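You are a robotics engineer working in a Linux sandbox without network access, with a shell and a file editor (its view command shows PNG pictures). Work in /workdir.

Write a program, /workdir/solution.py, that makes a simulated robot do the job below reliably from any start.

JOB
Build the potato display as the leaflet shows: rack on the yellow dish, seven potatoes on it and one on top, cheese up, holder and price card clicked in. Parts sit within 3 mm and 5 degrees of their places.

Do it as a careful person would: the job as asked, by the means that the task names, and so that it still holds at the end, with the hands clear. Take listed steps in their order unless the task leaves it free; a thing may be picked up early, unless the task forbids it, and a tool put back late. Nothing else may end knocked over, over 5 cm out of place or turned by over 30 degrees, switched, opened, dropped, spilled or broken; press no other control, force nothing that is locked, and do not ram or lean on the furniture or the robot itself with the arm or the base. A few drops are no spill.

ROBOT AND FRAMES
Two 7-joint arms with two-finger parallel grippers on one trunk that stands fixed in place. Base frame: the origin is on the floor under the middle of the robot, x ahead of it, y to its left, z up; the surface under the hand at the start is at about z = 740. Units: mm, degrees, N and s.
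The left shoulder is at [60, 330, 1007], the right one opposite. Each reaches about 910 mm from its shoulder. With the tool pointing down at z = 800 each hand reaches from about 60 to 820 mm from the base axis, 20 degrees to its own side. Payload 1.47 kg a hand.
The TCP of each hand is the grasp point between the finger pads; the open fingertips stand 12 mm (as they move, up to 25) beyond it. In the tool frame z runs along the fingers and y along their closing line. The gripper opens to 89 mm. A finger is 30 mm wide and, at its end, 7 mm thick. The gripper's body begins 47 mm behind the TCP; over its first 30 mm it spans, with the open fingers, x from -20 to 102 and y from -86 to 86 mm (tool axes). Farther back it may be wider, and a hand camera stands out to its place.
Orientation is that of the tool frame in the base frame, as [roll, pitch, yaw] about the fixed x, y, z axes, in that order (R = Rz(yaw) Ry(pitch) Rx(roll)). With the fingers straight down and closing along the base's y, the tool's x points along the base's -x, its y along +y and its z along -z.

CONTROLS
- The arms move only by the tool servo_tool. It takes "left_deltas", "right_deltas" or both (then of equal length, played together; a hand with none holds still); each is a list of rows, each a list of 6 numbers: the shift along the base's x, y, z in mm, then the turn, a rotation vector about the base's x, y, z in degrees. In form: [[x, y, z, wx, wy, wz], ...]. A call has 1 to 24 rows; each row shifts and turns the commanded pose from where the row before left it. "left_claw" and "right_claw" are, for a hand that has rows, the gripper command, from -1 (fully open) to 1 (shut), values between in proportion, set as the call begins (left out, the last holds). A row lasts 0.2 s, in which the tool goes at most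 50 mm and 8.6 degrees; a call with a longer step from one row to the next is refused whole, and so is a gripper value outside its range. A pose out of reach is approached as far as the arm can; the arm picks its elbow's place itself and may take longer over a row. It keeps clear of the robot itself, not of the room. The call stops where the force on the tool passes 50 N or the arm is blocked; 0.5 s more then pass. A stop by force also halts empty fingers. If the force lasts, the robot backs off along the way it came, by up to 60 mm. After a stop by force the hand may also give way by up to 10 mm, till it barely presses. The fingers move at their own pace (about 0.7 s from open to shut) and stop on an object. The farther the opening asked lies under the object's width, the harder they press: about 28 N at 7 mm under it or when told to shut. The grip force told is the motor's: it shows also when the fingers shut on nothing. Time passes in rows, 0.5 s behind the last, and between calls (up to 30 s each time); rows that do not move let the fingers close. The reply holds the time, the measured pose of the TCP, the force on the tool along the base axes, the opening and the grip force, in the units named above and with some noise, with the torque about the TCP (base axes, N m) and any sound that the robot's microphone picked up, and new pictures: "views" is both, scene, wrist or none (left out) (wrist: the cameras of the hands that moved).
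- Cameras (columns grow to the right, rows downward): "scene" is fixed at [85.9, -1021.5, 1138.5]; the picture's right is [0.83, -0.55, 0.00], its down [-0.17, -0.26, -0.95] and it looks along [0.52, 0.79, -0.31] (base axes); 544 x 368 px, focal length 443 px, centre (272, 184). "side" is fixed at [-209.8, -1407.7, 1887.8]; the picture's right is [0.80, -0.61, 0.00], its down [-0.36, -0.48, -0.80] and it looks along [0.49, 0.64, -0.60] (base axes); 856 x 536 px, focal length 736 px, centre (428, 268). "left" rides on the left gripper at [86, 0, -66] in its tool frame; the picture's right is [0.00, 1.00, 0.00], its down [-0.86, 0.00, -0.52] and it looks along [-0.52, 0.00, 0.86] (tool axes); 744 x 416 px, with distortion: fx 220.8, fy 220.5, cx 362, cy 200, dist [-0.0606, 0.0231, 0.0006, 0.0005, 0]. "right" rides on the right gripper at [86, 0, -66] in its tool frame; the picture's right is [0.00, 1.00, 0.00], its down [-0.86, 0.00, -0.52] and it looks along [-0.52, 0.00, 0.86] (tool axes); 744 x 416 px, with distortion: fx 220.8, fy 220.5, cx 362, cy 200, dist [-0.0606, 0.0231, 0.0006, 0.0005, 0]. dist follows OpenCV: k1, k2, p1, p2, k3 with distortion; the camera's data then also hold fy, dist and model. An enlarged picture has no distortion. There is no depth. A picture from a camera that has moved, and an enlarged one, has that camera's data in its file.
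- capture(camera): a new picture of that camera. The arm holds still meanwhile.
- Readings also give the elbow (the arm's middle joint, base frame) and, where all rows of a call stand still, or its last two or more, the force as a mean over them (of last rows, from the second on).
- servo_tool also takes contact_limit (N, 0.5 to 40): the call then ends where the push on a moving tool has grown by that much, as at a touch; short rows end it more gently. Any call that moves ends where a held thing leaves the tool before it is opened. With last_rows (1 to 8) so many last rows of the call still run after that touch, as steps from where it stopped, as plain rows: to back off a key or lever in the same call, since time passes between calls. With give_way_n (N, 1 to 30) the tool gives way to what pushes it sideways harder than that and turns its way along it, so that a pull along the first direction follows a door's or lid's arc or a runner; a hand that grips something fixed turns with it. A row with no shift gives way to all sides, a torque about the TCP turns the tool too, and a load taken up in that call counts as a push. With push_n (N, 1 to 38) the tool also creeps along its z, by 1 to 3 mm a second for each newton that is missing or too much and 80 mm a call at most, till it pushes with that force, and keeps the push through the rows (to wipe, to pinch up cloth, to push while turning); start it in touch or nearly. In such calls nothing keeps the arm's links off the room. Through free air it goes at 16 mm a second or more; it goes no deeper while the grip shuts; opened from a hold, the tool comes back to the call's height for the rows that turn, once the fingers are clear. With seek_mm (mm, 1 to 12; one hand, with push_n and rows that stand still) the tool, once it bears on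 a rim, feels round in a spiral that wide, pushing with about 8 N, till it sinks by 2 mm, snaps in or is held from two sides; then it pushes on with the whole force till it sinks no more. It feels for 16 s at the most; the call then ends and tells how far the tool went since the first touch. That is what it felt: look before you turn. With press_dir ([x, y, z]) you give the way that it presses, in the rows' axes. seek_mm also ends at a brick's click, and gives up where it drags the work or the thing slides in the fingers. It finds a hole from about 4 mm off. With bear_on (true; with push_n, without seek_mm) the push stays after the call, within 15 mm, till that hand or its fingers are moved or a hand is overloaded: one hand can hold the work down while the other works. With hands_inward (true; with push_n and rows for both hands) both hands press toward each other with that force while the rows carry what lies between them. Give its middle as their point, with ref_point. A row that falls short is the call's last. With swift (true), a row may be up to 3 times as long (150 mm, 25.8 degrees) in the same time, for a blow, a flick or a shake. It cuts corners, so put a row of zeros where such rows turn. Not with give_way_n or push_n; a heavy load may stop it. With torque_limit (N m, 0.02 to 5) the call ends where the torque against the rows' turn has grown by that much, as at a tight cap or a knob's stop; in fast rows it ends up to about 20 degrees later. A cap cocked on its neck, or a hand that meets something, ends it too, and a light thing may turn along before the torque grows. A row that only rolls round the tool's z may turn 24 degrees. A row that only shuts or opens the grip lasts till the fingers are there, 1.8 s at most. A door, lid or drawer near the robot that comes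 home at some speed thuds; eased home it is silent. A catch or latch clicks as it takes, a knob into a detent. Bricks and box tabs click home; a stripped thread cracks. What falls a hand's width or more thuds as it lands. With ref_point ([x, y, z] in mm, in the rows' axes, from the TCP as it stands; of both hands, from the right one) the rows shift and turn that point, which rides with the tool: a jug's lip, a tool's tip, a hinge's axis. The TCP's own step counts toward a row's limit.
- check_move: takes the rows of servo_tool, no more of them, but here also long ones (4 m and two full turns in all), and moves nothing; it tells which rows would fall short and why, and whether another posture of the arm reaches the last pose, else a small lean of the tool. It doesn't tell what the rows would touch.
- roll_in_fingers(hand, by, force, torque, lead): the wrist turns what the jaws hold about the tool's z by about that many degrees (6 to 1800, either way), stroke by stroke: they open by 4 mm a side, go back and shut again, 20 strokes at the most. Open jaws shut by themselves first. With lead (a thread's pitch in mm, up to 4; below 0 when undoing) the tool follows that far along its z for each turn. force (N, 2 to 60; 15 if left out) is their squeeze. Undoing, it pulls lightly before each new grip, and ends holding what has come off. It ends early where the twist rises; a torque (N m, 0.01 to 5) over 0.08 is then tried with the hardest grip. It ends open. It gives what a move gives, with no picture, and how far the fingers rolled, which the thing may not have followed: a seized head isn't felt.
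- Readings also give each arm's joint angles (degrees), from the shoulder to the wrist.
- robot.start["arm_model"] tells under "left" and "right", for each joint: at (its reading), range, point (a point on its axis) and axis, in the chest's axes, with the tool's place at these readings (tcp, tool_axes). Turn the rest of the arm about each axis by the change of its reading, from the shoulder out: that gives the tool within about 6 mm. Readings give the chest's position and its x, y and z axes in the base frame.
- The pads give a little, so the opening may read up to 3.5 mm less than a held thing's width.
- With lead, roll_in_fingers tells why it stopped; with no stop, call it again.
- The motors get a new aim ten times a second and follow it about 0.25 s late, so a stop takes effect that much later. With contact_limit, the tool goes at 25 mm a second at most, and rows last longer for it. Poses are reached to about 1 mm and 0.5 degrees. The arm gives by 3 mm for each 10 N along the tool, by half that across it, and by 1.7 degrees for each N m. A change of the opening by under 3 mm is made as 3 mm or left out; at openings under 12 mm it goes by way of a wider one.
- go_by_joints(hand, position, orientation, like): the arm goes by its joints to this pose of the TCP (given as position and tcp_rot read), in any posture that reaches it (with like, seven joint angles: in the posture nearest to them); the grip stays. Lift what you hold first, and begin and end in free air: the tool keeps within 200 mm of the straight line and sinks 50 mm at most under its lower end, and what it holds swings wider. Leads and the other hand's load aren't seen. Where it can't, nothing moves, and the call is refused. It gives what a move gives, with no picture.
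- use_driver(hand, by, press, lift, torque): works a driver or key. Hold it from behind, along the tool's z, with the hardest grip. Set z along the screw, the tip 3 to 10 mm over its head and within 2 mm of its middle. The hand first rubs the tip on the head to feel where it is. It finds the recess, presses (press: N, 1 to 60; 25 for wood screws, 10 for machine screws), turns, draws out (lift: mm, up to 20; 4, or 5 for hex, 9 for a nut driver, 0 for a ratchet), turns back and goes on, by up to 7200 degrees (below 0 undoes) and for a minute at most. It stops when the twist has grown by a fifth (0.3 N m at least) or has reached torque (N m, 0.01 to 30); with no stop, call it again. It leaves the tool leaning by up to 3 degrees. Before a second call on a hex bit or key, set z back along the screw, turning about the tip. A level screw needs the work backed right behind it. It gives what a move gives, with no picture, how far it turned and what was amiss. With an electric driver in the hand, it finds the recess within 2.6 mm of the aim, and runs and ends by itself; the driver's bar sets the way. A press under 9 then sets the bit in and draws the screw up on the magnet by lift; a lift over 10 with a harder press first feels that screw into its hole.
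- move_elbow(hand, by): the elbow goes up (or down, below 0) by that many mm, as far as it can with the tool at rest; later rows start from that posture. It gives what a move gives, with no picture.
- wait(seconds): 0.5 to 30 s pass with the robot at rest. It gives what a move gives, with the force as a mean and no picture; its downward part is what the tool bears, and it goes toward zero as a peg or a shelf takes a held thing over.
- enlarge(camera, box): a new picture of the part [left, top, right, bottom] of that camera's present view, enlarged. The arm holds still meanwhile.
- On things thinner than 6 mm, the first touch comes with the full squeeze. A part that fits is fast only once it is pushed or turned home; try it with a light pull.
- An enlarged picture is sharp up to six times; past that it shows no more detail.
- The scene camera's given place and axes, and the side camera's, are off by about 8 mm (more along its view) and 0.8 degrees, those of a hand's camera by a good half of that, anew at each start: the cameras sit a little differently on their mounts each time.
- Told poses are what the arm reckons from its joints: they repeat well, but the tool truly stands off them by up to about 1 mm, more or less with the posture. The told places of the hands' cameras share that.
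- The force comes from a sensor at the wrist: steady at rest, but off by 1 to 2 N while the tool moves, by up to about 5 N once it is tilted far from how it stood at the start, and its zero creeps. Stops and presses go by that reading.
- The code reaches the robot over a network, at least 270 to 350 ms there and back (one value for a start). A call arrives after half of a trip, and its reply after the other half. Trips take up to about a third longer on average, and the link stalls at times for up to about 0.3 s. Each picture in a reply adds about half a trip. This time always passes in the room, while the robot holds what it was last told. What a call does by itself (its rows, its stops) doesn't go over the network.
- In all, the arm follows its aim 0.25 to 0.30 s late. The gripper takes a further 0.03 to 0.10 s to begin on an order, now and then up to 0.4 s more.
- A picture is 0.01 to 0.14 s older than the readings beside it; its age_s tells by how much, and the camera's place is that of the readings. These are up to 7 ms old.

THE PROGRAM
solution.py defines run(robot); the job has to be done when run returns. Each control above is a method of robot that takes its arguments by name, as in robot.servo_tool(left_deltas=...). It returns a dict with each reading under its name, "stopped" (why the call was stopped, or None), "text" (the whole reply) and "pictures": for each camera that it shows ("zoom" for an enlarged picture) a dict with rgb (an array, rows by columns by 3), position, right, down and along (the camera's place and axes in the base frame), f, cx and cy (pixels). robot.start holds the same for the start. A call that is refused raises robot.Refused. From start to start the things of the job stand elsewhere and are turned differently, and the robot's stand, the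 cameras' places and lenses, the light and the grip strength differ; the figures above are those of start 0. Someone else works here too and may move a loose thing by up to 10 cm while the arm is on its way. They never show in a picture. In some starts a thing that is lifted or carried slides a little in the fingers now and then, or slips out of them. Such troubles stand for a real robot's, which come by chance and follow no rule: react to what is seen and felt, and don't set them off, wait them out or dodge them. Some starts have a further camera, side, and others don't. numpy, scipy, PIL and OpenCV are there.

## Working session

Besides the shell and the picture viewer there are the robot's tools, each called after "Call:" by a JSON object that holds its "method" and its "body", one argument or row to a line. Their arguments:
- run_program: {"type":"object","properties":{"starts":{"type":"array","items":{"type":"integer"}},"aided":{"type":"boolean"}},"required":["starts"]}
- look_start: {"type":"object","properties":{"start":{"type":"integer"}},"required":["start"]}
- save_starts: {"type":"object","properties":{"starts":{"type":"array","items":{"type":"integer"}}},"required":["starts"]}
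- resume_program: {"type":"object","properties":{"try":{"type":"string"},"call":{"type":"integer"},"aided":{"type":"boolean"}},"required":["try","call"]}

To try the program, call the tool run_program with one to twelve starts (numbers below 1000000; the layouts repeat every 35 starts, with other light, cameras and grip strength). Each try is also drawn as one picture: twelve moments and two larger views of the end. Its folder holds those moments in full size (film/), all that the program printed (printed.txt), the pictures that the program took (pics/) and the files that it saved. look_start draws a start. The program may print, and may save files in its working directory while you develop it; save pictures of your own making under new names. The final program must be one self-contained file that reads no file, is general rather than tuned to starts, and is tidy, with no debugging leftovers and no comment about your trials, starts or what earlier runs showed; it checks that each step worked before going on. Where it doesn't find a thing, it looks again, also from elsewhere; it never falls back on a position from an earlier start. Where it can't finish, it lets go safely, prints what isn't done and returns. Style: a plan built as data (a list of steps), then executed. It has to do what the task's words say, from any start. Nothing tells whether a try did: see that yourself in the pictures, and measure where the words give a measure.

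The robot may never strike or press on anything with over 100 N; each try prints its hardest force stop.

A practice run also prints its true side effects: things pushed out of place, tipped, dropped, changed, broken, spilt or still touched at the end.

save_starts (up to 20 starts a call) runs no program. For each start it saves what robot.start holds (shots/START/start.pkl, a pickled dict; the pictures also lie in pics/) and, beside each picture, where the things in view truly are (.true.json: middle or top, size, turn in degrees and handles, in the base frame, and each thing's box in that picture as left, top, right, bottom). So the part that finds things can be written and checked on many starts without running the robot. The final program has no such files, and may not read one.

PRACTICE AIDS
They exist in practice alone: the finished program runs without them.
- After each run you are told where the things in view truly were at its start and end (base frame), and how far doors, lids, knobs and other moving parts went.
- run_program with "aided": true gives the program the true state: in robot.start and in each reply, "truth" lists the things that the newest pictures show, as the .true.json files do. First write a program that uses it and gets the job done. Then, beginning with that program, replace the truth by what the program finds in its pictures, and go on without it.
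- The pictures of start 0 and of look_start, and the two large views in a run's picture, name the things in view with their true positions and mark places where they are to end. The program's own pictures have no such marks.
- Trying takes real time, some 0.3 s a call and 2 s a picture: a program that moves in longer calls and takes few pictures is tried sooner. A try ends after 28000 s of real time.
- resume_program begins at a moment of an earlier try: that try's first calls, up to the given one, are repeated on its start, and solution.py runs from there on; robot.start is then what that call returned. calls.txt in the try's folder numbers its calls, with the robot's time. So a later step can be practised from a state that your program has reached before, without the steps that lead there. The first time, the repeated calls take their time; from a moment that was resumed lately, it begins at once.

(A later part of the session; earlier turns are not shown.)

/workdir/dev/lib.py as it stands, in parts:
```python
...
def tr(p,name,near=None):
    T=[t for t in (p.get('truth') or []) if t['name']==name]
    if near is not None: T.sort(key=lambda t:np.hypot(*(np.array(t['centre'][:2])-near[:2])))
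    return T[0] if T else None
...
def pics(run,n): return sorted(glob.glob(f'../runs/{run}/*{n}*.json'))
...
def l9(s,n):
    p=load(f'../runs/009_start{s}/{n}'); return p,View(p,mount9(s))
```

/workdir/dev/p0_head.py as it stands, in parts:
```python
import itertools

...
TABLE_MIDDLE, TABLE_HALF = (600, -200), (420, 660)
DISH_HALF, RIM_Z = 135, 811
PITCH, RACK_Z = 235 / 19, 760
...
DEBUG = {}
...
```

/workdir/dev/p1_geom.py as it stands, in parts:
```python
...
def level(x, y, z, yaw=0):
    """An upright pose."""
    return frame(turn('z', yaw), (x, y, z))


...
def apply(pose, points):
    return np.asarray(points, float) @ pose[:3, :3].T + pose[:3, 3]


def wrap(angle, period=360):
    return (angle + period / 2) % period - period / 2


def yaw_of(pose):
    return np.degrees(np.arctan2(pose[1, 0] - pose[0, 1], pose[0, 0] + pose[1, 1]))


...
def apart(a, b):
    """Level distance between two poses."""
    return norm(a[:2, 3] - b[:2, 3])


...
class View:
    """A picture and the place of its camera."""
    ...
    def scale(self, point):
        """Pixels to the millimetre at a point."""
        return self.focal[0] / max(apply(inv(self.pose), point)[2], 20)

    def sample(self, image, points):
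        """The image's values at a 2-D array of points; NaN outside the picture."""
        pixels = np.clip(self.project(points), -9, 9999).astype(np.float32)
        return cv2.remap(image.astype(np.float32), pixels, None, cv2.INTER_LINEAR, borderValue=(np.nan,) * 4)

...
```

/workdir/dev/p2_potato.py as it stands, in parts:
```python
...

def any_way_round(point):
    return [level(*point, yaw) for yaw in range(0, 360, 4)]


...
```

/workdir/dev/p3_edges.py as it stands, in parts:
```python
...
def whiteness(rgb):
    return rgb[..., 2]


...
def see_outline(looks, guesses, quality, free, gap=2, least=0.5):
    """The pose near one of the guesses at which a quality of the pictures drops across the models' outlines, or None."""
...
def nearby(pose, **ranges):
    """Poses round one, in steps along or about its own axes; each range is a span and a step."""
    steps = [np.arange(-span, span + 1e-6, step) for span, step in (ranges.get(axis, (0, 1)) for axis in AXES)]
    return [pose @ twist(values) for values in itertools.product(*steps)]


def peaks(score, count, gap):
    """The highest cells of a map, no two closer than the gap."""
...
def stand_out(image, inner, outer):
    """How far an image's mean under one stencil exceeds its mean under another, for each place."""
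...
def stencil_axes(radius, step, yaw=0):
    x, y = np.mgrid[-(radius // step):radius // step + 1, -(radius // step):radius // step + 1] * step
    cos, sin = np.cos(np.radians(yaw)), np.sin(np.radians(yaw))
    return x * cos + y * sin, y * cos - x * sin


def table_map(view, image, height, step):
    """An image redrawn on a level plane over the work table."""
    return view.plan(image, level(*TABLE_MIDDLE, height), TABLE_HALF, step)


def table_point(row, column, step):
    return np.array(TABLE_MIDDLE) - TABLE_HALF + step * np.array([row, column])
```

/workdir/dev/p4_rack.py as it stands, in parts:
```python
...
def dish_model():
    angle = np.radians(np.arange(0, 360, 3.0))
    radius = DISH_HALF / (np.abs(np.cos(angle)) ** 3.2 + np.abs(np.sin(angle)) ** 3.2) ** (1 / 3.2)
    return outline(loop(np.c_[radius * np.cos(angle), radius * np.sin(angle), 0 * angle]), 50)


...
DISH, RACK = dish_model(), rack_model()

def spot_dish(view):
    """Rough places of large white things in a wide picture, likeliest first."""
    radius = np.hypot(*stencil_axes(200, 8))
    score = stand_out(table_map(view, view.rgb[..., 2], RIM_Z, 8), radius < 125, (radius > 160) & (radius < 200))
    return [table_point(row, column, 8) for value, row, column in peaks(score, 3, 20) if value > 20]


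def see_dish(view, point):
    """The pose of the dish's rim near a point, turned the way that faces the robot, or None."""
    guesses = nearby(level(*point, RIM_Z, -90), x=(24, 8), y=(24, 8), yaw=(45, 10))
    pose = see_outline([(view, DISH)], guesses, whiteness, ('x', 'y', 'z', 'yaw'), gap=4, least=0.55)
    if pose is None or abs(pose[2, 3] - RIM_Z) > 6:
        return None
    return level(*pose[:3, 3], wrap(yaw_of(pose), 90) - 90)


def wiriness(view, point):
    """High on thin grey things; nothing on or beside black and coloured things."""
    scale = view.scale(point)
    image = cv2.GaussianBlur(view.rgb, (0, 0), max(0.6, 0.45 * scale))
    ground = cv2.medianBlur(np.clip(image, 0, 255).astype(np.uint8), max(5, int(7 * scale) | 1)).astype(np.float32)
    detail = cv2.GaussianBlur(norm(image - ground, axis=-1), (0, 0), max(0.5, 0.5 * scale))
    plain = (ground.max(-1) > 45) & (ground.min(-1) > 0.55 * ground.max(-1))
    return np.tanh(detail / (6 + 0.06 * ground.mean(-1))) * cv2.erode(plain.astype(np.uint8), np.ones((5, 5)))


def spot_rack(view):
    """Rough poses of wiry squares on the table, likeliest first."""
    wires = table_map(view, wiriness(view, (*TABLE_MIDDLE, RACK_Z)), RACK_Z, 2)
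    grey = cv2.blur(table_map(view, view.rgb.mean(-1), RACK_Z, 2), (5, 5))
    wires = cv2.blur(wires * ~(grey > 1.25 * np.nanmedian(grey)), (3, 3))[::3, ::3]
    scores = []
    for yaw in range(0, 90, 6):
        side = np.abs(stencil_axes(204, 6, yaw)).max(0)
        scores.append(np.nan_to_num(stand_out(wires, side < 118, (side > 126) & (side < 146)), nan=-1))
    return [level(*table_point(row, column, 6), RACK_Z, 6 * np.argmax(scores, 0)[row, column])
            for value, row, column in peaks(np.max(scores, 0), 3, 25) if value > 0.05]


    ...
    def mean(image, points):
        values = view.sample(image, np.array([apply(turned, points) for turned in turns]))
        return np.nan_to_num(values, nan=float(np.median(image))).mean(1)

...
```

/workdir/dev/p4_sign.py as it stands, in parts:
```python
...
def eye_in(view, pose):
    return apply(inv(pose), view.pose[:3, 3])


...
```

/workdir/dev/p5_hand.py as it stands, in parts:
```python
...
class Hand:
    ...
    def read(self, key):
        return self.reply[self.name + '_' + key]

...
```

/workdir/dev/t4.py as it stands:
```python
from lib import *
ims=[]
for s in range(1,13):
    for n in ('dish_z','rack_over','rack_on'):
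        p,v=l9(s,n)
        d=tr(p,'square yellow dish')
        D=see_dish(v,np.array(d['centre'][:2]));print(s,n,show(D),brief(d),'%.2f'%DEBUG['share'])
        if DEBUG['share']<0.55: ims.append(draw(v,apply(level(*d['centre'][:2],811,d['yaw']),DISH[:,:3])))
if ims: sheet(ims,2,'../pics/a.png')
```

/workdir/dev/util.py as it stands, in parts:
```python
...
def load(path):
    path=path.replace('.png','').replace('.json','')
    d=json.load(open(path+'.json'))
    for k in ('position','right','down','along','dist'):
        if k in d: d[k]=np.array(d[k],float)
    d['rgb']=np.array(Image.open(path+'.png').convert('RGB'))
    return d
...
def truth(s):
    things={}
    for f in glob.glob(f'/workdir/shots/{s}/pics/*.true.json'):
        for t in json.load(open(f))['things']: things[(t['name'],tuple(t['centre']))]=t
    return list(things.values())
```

View /workdir/pics/a.png

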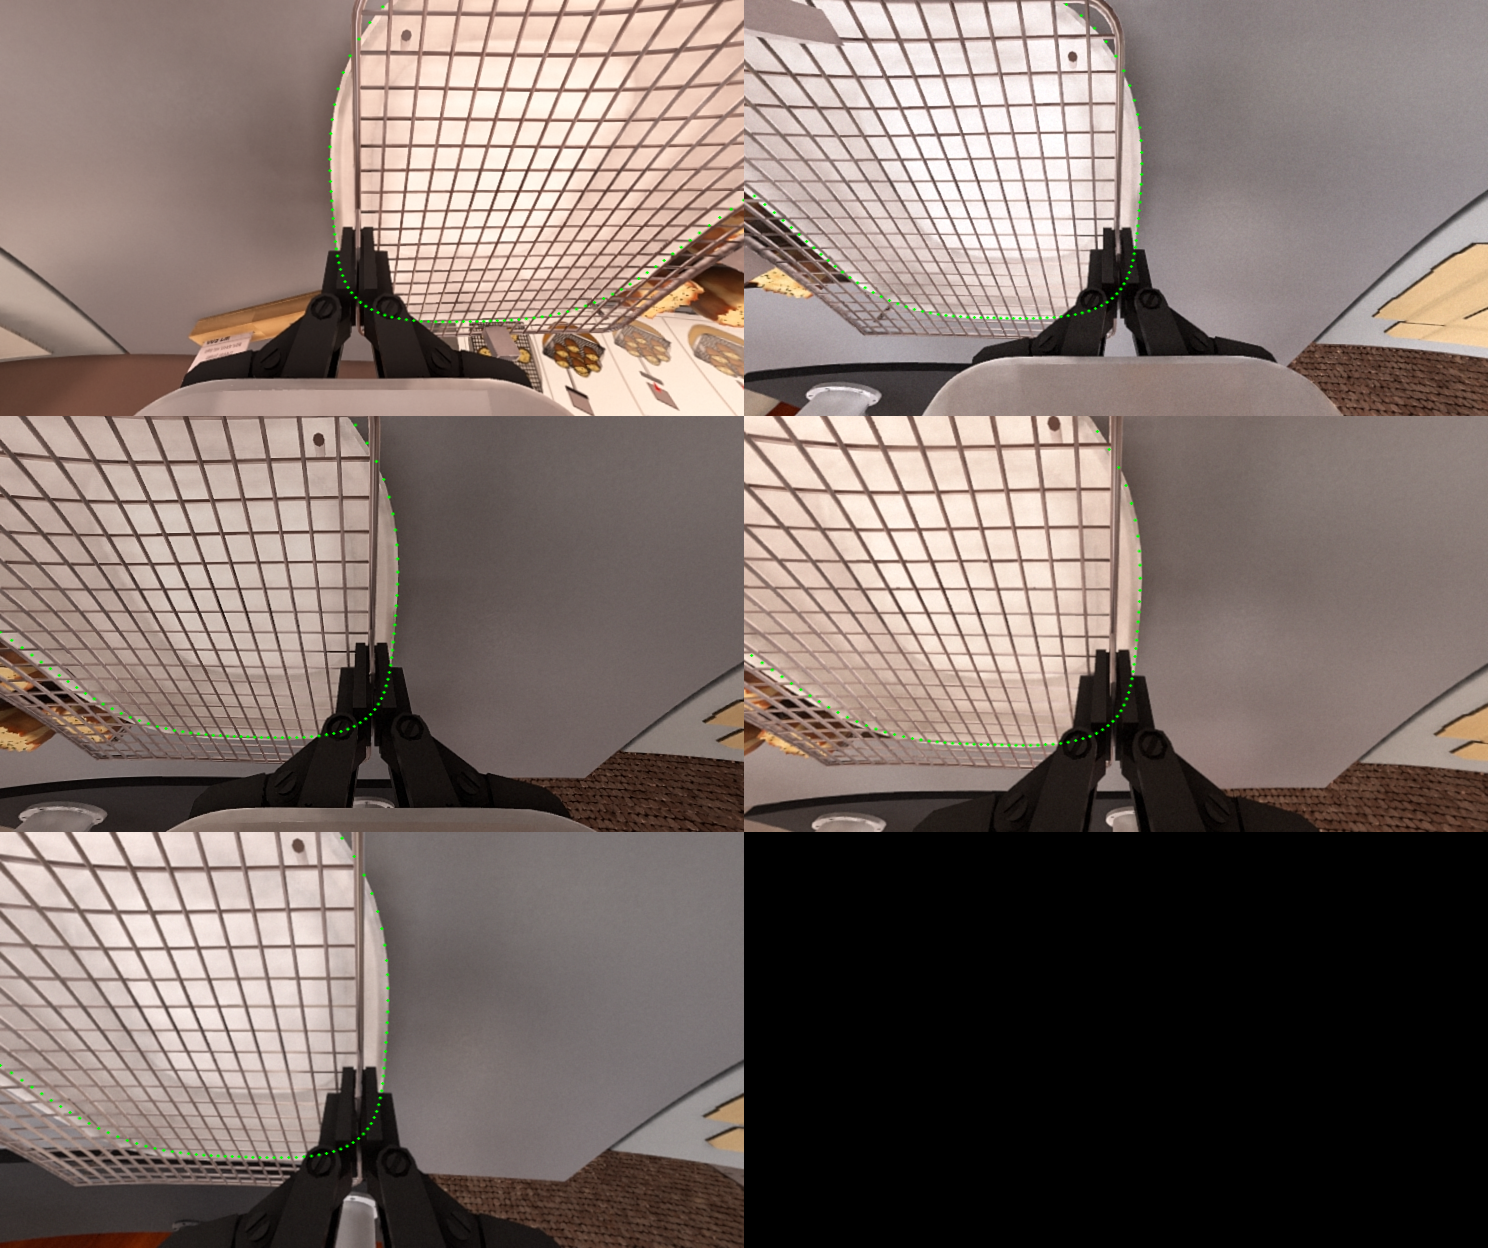

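```bash
cd /workdir/dev; python3 - <<'EOF'
s=open('p4_rack.py').read()
s=s.replace("def see_dish(view, point):","def see_dish(view, point, least=0.5):").replace("gap=4, least=0.55)","4, least)")
open('p4_rack.py','w').write(s)
EOF
sed -i 's/D=see_dish(v,np.array(d\[.centre.\]\[:2\]))/D=see_dish(v,np.array(d["centre"][:2]),0.2)/' t4.py; python3 t4.py | grep over
cat > t5.py <<'EOF'
from lib import *
def spot_potatoes(view, height):
    red, green, blue = np.moveaxis(view.rgb, -1, 0)
    yellow = np.clip((np.minimum(np.minimum(red, 1.3 * green), 2 * red - green) - blue) / (red + 60), 0, 0.25)
    radius = np.hypot(*stencil_axes(56, 4))
    flat = table_map(view, yellow, height, 4)
    core = cv2.morphologyEx(np.nan_to_num(cv2.blur(flat, (2, 2))), cv2.MORPH_OPEN, (radius < 17).astype(np.uint8))
    score = stand_out(core, radius < 22, (radius > 42) & (radius < 56))
    return [(value,np.array([*table_point(row, column, 4), height])) for value, row, column in peaks(score, 24, 13) if value > 0.04]
for s in (2,7,15):
    r=f'010_start{s}'; d=load(pics(r,'dish')[0])
    for n,h in (('lookout','left'),('survey','right')):
        p=load(pics(r,n)[0]); v=View(p,np.array(d['h_'+h]['mount']))
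        C=spot_potatoes(v,785); T=np.array([t['centre'][:2] for t in truth(s) if t['name']=='cheese potato'])
        print(s,n,['%.2f:%d'%(val,norm(T-c[:2],axis=1).min()) for val,c in C if norm(T-c[:2],axis=1).min()<25],'\n    ',['%.2f@%d,%d'%(val,*c[:2]) for val,c in C if norm(T-c[:2],axis=1).min()>=25])
for s in range(1,13):
    p,v=l9(s,'survey');C=spot_potatoes(v,785); T=np.array([t['centre'][:2] for t in truth(s) if t['name']=='cheese potato'])
    print(s,['%.2f:%d'%(val,norm(T-c[:2],axis=1).min()) for val,c in C if norm(T-c[:2],axis=1).min()<30],len(C))
EOF
python3 t5.py
```

```text
1 rack_over (597.1 -163.5 812.1 yaw -86.8 tilt 0.0) ([597.0, -164.0, 776.0], -87.0, 0) 0.53
2 rack_over (683.1 -232.1 812.0 yaw -93.3 tilt 0.0) ([684.0, -232.0, 776.0], -93.0, 0) 0.75
3 rack_over (628.0 -175.8 810.6 yaw -91.1 tilt 0.0) ([627.0, -176.0, 776.0], -91.0, 0) 0.68
4 rack_over (589.2 -198.3 811.0 yaw -87.2 tilt 0.0) ([589.0, -199.0, 776.0], -87.0, 0) 0.63
5 rack_over (606.6 -158.6 810.3 yaw -84.6 tilt 0.0) ([607.0, -158.0, 776.0], -85.0, 0) 0.61
6 rack_over (555.7 -167.5 812.6 yaw -109.9 tilt 0.0) ([555.0, -167.0, 776.0], 70.0, 0) 0.73
7 rack_over (623.9 -146.4 809.8 yaw -92.9 tilt 0.0) ([626.0, -149.0, 776.0], -88.0, 0) 0.42
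8 rack_over (602.6 -187.6 813.4 yaw -105.1 tilt 0.0) ([598.0, -212.0, 776.0], -90.0, 0) 0.36
9 rack_over (635.5 -115.3 812.9 yaw -90.8 tilt 0.0) ([635.0, -116.0, 776.0], -91.0, 0) 0.72
10 rack_over (632.2 -169.9 809.2 yaw -102.6 tilt 0.0) ([636.0, -175.0, 776.0], -92.0, 0) 0.32
11 rack_over (577.7 -114.2 809.7 yaw -84.9 tilt 0.0) ([579.0, -114.0, 776.0], -85.0, 0) 0.68
12 rack_over (459.2 -161.6 811.4 yaw -78.9 tilt 0.0) ([469.0, -177.0, 776.0], 8.0, 0) 0.53
2 lookout [] 
     []
2 survey [] 
     []
7 lookout [] 
     []
7 survey [] 
     []
15 lookout [] 
     []
15 survey [] 
     []
1 ['0.10:5', '0.09:9', '0.09:5', '0.09:6', '0.09:10', '0.08:8', '0.08:11', '0.07:7'] 24
2 ['0.11:6', '0.11:8', '0.10:5', '0.10:9', '0.09:13', '0.09:8', '0.08:9', '0.08:3'] 24
3 ['0.13:4', '0.12:7', '0.11:11', '0.10:13', '0.10:9', '0.10:7', '0.09:7'] 24
4 ['0.12:15', '0.11:5', '0.11:9', '0.11:11', '0.10:12', '0.10:12', '0.10:11', '0.09:10'] 24
5 ['0.10:7', '0.10:5', '0.09:11', '0.09:4', '0.09:10', '0.09:1', '0.08:7', '0.07:4'] 24
6 ['0.15:9', '0.15:6', '0.12:8', '0.11:7', '0.11:7', '0.10:11', '0.10:11', '0.09:2'] 24
7 ['0.16:5', '0.14:11', '0.14:6', '0.14:9', '0.12:11', '0.11:12', '0.11:13', '0.10:7'] 24
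8 ['0.14:10', '0.13:3', '0.12:5', '0.12:8', '0.12:0', '0.12:10', '0.11:4', '0.10:5'] 24
9 ['0.14:11', '0.14:9', '0.12:7', '0.10:5', '0.10:7', '0.10:8', '0.10:10', '0.08:2'] 24
10 ['0.11:6', '0.10:3', '0.10:6', '0.10:7', '0.09:8', '0.09:6', '0.08:3', '0.07:3'] 24
11 ['0.14:3', '0.14:1', '0.10:14', '0.09:8', '0.09:13', '0.08:13', '0.08:17', '0.06:7'] 24
12 ['0.16:18', '0.14:16', '0.14:8', '0.13:13', '0.11:12', '0.11:13', '0.11:4', '0.10:10'] 24
```

```bash
cd /workdir/dev; python3 - <<'EOF'
s=open('p4_rack.py').read()
s=s.replace("""    guesses = nearby(level(*point, RIM_Z, -90), x=(24, 8), y=(24, 8), yaw=(45, 10))
""","""    view = copy.copy(view)
    view.rgb = without_wires(view.rgb, view.scale((*point, RIM_Z)))
    guesses = nearby(level(*point, RIM_Z, -90), x=(24, 8), y=(24, 8), yaw=(45, 5))
""")
s=s.replace("def spot_dish(view):",'''def without_wires(image, scale):
    return cv2.medianBlur(np.clip(image, 0, 255).astype(np.uint8), max(5, int(7 * scale) | 1)).astype(np.float32)


def spot_dish(view):''')
s=s.replace("cv2.medianBlur(np.clip(image, 0, 255).astype(np.uint8), max(5, int(7 * scale) | 1)).astype(np.float32)\n    detail","without_wires(image, scale)\n    detail")
s=s.replace("grey = cv2.blur(table_map(view, view.rgb.mean(-1), RACK_Z, 2), (5, 5))","grey = cv2.GaussianBlur(table_map(view, view.rgb.mean(-1), RACK_Z, 2), (5, 5), 2)")
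s=s.replace("cv2.blur(wires * ~(grey > 1.25 * np.nanmedian(grey)), (3, 3))","cv2.GaussianBlur(wires * ~(grey > 1.25 * np.nanmedian(grey)), (3, 3), 2)")
open('p4_rack.py','w').write(s)
s=open('p0_head.py').read().replace("import itertools","import copy\nimport itertools"); open('p0_head.py','w').write(s)
EOF
python3 t4.py | grep "over\|_on"; sed -i 's/np.nan_to_num(cv2.blur(flat, (2, 2)))/cv2.GaussianBlur(np.nan_to_num(flat), (0, 0), 0.8)/' t5.py; python3 t5.py | head -12
```

```text
1 rack_over (596.3 -163.6 811.7 yaw -87.0 tilt 0.0) ([597.0, -164.0, 776.0], -87.0, 0) 0.43
1 rack_on (596.8 -163.8 811.9 yaw -87.0 tilt 0.0) ([597.0, -164.0, 776.0], -87.0, 0) 0.73
2 rack_over (685.5 -232.1 812.2 yaw -92.8 tilt 0.0) ([684.0, -232.0, 776.0], -93.0, 0) 0.42
2 rack_on (681.8 -231.7 809.8 yaw -93.4 tilt 0.0) ([684.0, -232.0, 776.0], -93.0, 0) 0.70
3 rack_over (635.9 -175.6 812.8 yaw -89.9 tilt 0.0) ([627.0, -176.0, 776.0], -91.0, 0) 0.44
3 rack_on (627.9 -175.5 811.4 yaw -91.1 tilt 0.0) ([627.0, -176.0, 776.0], -91.0, 0) 0.66
4 rack_over (590.0 -198.2 809.7 yaw -87.3 tilt 0.0) ([589.0, -199.0, 776.0], -87.0, 0) 0.45
4 rack_on (588.0 -198.1 809.6 yaw -87.3 tilt 0.0) ([589.0, -199.0, 776.0], -87.0, 0) 0.66
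5 rack_over (605.3 -158.4 809.0 yaw -84.4 tilt 0.0) ([607.0, -158.0, 776.0], -85.0, 0) 0.53
5 rack_on (605.8 -156.9 811.1 yaw -84.7 tilt 0.0) ([607.0, -158.0, 776.0], -85.0, 0) 0.68
6 rack_over (555.4 -167.4 812.6 yaw -109.9 tilt 0.0) ([555.0, -167.0, 776.0], 70.0, 0) 0.70
6 rack_on (552.4 -173.2 812.0 yaw -110.0 tilt 0.0) ([552.0, -173.0, 776.0], 70.0, 0) 0.87
7 rack_over (620.8 -145.6 808.7 yaw -95.2 tilt 0.0) ([626.0, -149.0, 776.0], -88.0, 0) 0.33
7 rack_on (625.9 -149.8 813.1 yaw -88.2 tilt 0.0) ([626.0, -149.0, 776.0], -88.0, 0) 0.69
8 rack_over (604.4 -205.4 813.6 yaw -98.0 tilt 0.0) ([598.0, -212.0, 776.0], -90.0, 0) 0.28
8 rack_on (595.7 -210.4 810.1 yaw -89.8 tilt 0.0) ([598.0, -212.0, 776.0], -90.0, 0) 0.62
9 rack_over (634.6 -115.5 813.1 yaw -91.1 tilt 0.0) ([635.0, -116.0, 776.0], -91.0, 0) 0.49
9 rack_on (633.4 -115.5 811.1 yaw -90.9 tilt 0.0) ([635.0, -116.0, 776.0], -91.0, 0) 0.58
10 rack_over (646.8 -168.3 815.7 yaw -96.7 tilt 0.0) ([636.0, -175.0, 776.0], -92.0, 0) 0.36
10 rack_on (636.5 -175.1 814.1 yaw -92.0 tilt 0.0) ([636.0, -175.0, 776.0], -92.0, 0) 0.64
11 rack_over (578.1 -114.2 809.3 yaw -84.6 tilt 0.0) ([579.0, -114.0, 776.0], -85.0, 0) 0.39
11 rack_on (578.8 -114.0 809.8 yaw -84.9 tilt 0.0) ([579.0, -114.0, 776.0], -85.0, 0) 0.62
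12 rack_over (459.4 -162.0 810.5 yaw -79.9 tilt 0.0) ([469.0, -177.0, 776.0], 8.0, 0) 0.46
12 rack_on (468.6 -174.4 813.7 yaw -81.5 tilt 0.0) ([469.0, -177.0, 776.0], 8.0, 0) 0.66
2 lookout ['0.13:5', '0.13:6', '0.13:4', '0.12:3', '0.12:3', '0.12:7', '0.11:4', '0.10:5'] 
     ['0.16@836,-420', '0.14@896,-20', '0.13@884,188', '0.12@876,88', '0.11@256,8', '0.10@740,448', '0.10@256,160', '0.09@260,-236', '0.09@896,-132', '0.09@260,324', '0.09@672,452', '0.08@596,444', '0.08@256,212', '0.08@688,-100', '0.07@604,-108', '0.06@256,264']
2 survey ['0.10:3', '0.10:12', '0.09:5', '0.09:9', '0.09:11', '0.08:10', '0.08:13'] 
     ['0.11@232,-584', '0.09@732,288', '0.09@840,-448', '0.09@236,-840', '0.09@252,152', '0.09@896,4', '0.09@956,-836', '0.08@796,-616', '0.08@336,-736', '0.08@256,16', '0.08@956,-64', '0.08@252,100', '0.08@960,-176', '0.07@420,-832', '0.07@620,-832', '0.07@256,-320', '0.07@924,304']
7 lookout ['0.17:3', '0.15:10', '0.15:6', '0.13:4', '0.12:5', '0.12:9', '0.11:7', '0.09:1'] 
     ['0.18@844,24', '0.15@884,-252', '0.15@788,-392', '0.11@820,128', '0.10@824,228', '0.09@864,-324', '0.09@808,-344', '0.07@712,284', '0.06@892,-116', '0.06@832,-72', '0.05@836,-280']
7 survey ['0.17:5', '0.14:1', '0.13:8', '0.12:9', '0.11:11'] 
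     ['0.23@800,-852', '0.20@660,-836', '0.16@892,-292', '0.14@796,-432', '0.14@864,-344', '0.13@972,-388', '0.12@848,52', '0.12@292,-772', '0.12@976,-260', '0.11@516,-684', '0.11@432,-684', '0.11@968,-628', '0.11@232,-848', '0.11@972,-468', '0.11@972,-684', '0.11@972,-576', '0.11@972,-208', '0.11@376,-740', '0.10@576,-740']
15 lookout ['0.14:7', '0.14:6', '0.13:4', '0.12:4', '0.12:4', '0.12:5', '0.12:5', '0.12:4'] 
     ['0.16@844,-416', '0.13@824,220', '0.13@624,396', '0.13@844,16', '0.12@820,124', '0.12@860,-360', '0.10@696,384', '0.10@880,-116', '0.09@576,-72', '0.08@628,-68', '0.08@552,392', '0.07@868,-308', '0.07@716,432', '0.06@660,-404', '0.06@524,-84', '0.06@680,-68']
15 survey ['0.12:11', '0.09:9', '0.09:3', '0.08:11', '0.08:8', '0.08:11', '0.08:9', '0.06:4'] 
     ['0.09@296,-724', '0.09@232,-828', '0.08@816,120', '0.08@960,-356', '0.08@964,-672', '0.08@844,44', '0.08@828,-508', '0.08@964,-528', '0.08@956,-116', '0.08@828,236', '0.07@968,-464', '0.07@964,-620', '0.07@964,-724', '0.07@908,-356', '0.06@964,36', '0.06@964,-256']
```

```bash
cd /workdir/dev; python3 - <<'EOF'
s=open('p4_rack.py').read()
s=s.replace("""    view = copy.copy(view)
    view.rgb = without_wires(view.rgb, view.scale((*point, RIM_Z)))
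""","")
s=s.replace('''def without_wires(image, scale):
    return cv2.medianBlur(np.clip(image, 0, 255).astype(np.uint8), max(5, int(7 * scale) | 1)).astype(np.float32)


''','')
s=s.replace("without_wires(image, scale)\n    detail","cv2.medianBlur(np.clip(image, 0, 255).astype(np.uint8), max(5, int(7 * scale) | 1)).astype(np.float32)\n    detail")
a=s.index('def spot_dish'); b=s.index('def wiriness')
s=s[:a]+'''def beyond_rim(dish, points):
    """About how far outside the dish's rim each point lies."""
    local = np.abs(apply(inv(dish), points)[..., :2])
    return (local ** SQUARENESS).sum(-1) ** (1 / SQUARENESS) - DISH_HALF


def spot_dish(view):
    """Rough poses of large white things in a wide picture, likeliest first."""
    radius = np.hypot(*stencil_axes(200, 8))
    score = stand_out(table_map(view, whiteness(view.rgb), RIM_Z, 8), radius < 125, (radius > 160) & (radius < 200))
    return [level(*table_point(row, column, 8), RIM_Z, -90) for value, row, column in peaks(score, 3, 20) if value > 15]


def see_dish(view, guess):
    """The pose of the dish's rim near a guess, its y axis pointing away from the robot, or None."""
    guesses = nearby(guess, x=(24, 8), y=(24, 8), yaw=(40, 10))
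    pose = see_outline([(view, DISH)], guesses, whiteness, ('x', 'y', 'z', 'yaw'), gap=4, least=0.45)
    if pose is None or abs(pose[2, 3] - RIM_Z) > 6:
        return None
    return level(*pose[:3, 3], yaw_of(guess) + wrap(yaw_of(pose) - yaw_of(guess), 90))


def dish_still_at(view, dish):
    """Whether the stretch of rim that shows beside a rack held over it lies where it did."""
    eye = eye_in(view, dish)
    arc = DISH[(DISH[:, 0] * np.sign(eye[0]) > 127) & (DISH[:, 1] * np.sign(eye[1]) > -20)]
    pose = see_outline([(view, np.repeat(arc, 2, 0))], [dish], whiteness, ('x',))
    return pose is not None and apart(pose, dish) < 3


'''+s[b:]
s=s.replace("** 3.2","** SQUARENESS").replace("(1 / 3.2)","(1 / SQUARENESS)")
open('p4_rack.py','w').write(s)
s=open('p0_head.py').read().replace("import copy\n","").replace("DISH_HALF, RIM_Z = 135, 811","DISH_HALF, SQUARENESS, RIM_Z = 135, 3.2, 811"); open('p0_head.py','w').write(s)
s=open('p2_potato.py').read()
a=s.index('def spot_potatoes')
s=s[:a]+'''def spot_potatoes(view, height):
    """Rough poses of yellow blobs of a potato's size whose tops lie at that height."""
    red, green, blue = np.moveaxis(view.rgb, -1, 0)
    yellow = np.clip((np.min([red, 1.3 * green, 2 * red - green], 0) - blue) / (red + 60), 0, 0.25)
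    radius = np.hypot(*stencil_axes(56, 4))
    plan = cv2.GaussianBlur(np.nan_to_num(table_map(view, yellow, height, 4)), (0, 0), 0.8)
    cores = cv2.morphologyEx(plan, cv2.MORPH_OPEN, (radius < 17).astype(np.uint8))
    score = stand_out(cores, radius < 22, (radius > 42) & (radius < 56))
    return [level(*table_point(row, column, 4), height) for value, row, column in peaks(score, 60, 13) if value > 0.04]
'''
s=s.replace('''def any_way_round(point):
    return [level(*point, yaw) for yaw in range(0, 360, 4)]''','''def any_way_round(pose):
    return [pose @ level(0, 0, 0, yaw) for yaw in range(0, 360, 4)]''')
open('p2_potato.py','w').write(s)
EOF
cat > t4.py <<'EOF'
from lib import *
rng=np.random.default_rng(0)
for s in range(1,13):
    p,v=l9(s,'dish_z'); d=tr(p,'square yellow dish'); D=see_dish(v,level(*d['centre'][:2],811,-90))
    p,v=l9(s,'rack_over')
    ok=dish_still_at(v,D); sh=DEBUG['share']
    fp=[]
    for k in range(60):
        a=rng.uniform(0,6.3); r=rng.uniform(8,60)
        if dish_still_at(v,D@level(r*np.cos(a),r*np.sin(a),0)): fp.append(round(r))
    print(s,ok,sh,fp)
EOF
python3 t4.py
```

```text
Traceback (most recent call last):
  File "/workdir/dev/t4.py", line 4, in <module>
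    p,v=l9(s,'dish_z'); d=tr(p,'square yellow dish'); D=see_dish(v,level(*d['centre'][:2],811,-90))
        ~~^^^^^^^^^^^^
  File "/workdir/dev/lib.py", line 36, in l9
    p=load(f'../runs/009_start{s}/{n}'); return p,View(p,mount9(s))
                                                         ~~~~~~^^^
  File "/workdir/dev/lib.py", line 30, in mount9
    c=np.array(t['centre'])+[0,0,21]; P,pts,seen=see_potato(v,any_way_round(c),30)
                                                              ~~~~~~~~~~~~~^^^
  File "/workdir/dev/p2_potato.py", line 69, in any_way_round
    return [pose @ level(0, 0, 0, yaw) for yaw in range(0, 360, 4)]
            ~~~~~^~~~~~~~~~~~~~~~~~~~~
ValueError: matmul: Input operand 1 has a mismatch in its core dimension 0, with gufunc signature (n?,k),(k,m?)->(n?,m?) (size 4 is different from 3)
```

```bash
cd /workdir/dev; sed -i 's/any_way_round(c)/any_way_round(level(*c))/' lib.py; python3 t4.py
```

```text
1 True 1.0 [46, 42, 28, 42, 26, 49, 11, 30, 49, 9, 9]
2 True 1.0 [30, 37, 55, 60, 18, 38, 18, 39, 47, 17, 49]
3 True 1.0 [25, 30, 8, 47, 48, 30, 38, 51, 50, 33, 60]
4 True 1.0 [21, 13, 20, 17, 40, 52, 33, 37, 50, 12, 22]
5 True 0.9285714285714286 [52, 18, 25, 35, 55, 38, 17, 9]
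6 True 1.0 [28, 17]
7 True 1.0 [9, 12, 25, 25, 54]
8 True 1.0 [25, 8, 50, 9, 35, 23, 8, 31, 9, 48, 34, 14]
9 True 1.0 [12, 53, 31, 18, 28, 21, 39, 34, 52, 22]
10 True 1.0 [53, 47, 33, 51, 47, 44, 9, 49, 11]
11 True 1.0 [54, 51, 40, 18, 10, 9, 22, 49, 8, 8, 38, 9, 26]
12 True 1.0 [8, 10, 43, 49, 50, 34, 16, 56, 10]
```

```bash
cd /workdir/dev; python3 - <<'EOF'
s=open('p4_rack.py').read()
a=s.index("    arc = DISH[(DISH[:, 0] * np.sign"); b=s.index('def wiriness')
s=s[:a]+'''    arc = DISH[(DISH[:, 0] * np.sign(eye[0]) > 127) & (DISH[:, 1] * np.sign(eye[1]) > -40), :3]
    inside, outside = (view.sample(whiteness(view.rgb), apply(dish, arc[:, None] * parts[:, None]))
                       for parts in (np.linspace(0.96, 0.98, 4), np.linspace(1.02, 1.08, 8)))
    return np.mean(inside.max(1) > 1.15 * outside.max(1)) > 0.75


'''+s[b:]
open('p4_rack.py','w').write(s)
EOF
python3 t4.py
```

```text
1 True 0.9666666666666667 [8, 17, 11, 9]
2 True 0.9916666666666667 [21, 24]
3 True 0.975 []
4 True 1.0 [13, 17, 16, 12]
5 True 0.9916666666666667 [9, 16, 9, 27, 23]
6 True 1.0 [18, 9, 14]
7 True 0.9416666666666667 [28, 18, 28, 12, 10]
8 False 0.975 [8, 9]
9 True 0.95 [12]
10 True 1.0 [12, 11, 8]
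11 True 0.9916666666666667 [10, 16, 8, 13]
12 True 1.0 [8, 10, 17]
```

```bash
cd /workdir/dev; python3 - <<'EOF'
s=open('p4_rack.py').read()
s=s.replace("    return np.mean(inside.max(1) > 1.15 * outside.max(1)) > 0.75","    DEBUG['share'] = np.mean(inside.max(1) > 1.1 * outside.max(1))\n    return np.mean(inside.max(1) > 1.1 * outside.max(1)) > 0.6").replace("np.linspace(0.96, 0.98, 4), np.linspace(1.02, 1.08, 8)","np.linspace(0.96, 0.99, 6), np.linspace(1.035, 1.1, 8)")
open('p4_rack.py','w').write(s)
EOF
python3 t4.py
```

```text
1 True 0.9411764705882353 [8, 17, 11, 46, 9]
2 True 0.9411764705882353 [21, 29, 24]
3 True 0.9411764705882353 [31, 38]
4 True 0.9411764705882353 [13, 51, 17, 16, 12, 22]
5 True 0.9411764705882353 [9, 33, 16, 9, 27, 23, 49, 33, 24]
6 True 0.8823529411764706 [17, 18, 29, 30, 31, 9, 14]
7 True 0.8823529411764706 [28, 37, 16, 18, 9, 28, 12, 10]
8 True 0.7647058823529411 [25, 8, 9, 14]
9 True 0.8823529411764706 [12, 34]
10 True 0.8823529411764706 [12, 29, 35, 42, 11, 27, 8]
11 True 0.9411764705882353 [27, 10, 15, 16, 9, 22, 8, 8, 36, 26, 13]
12 True 0.8823529411764706 [8, 10, 17, 15, 10, 20]
```

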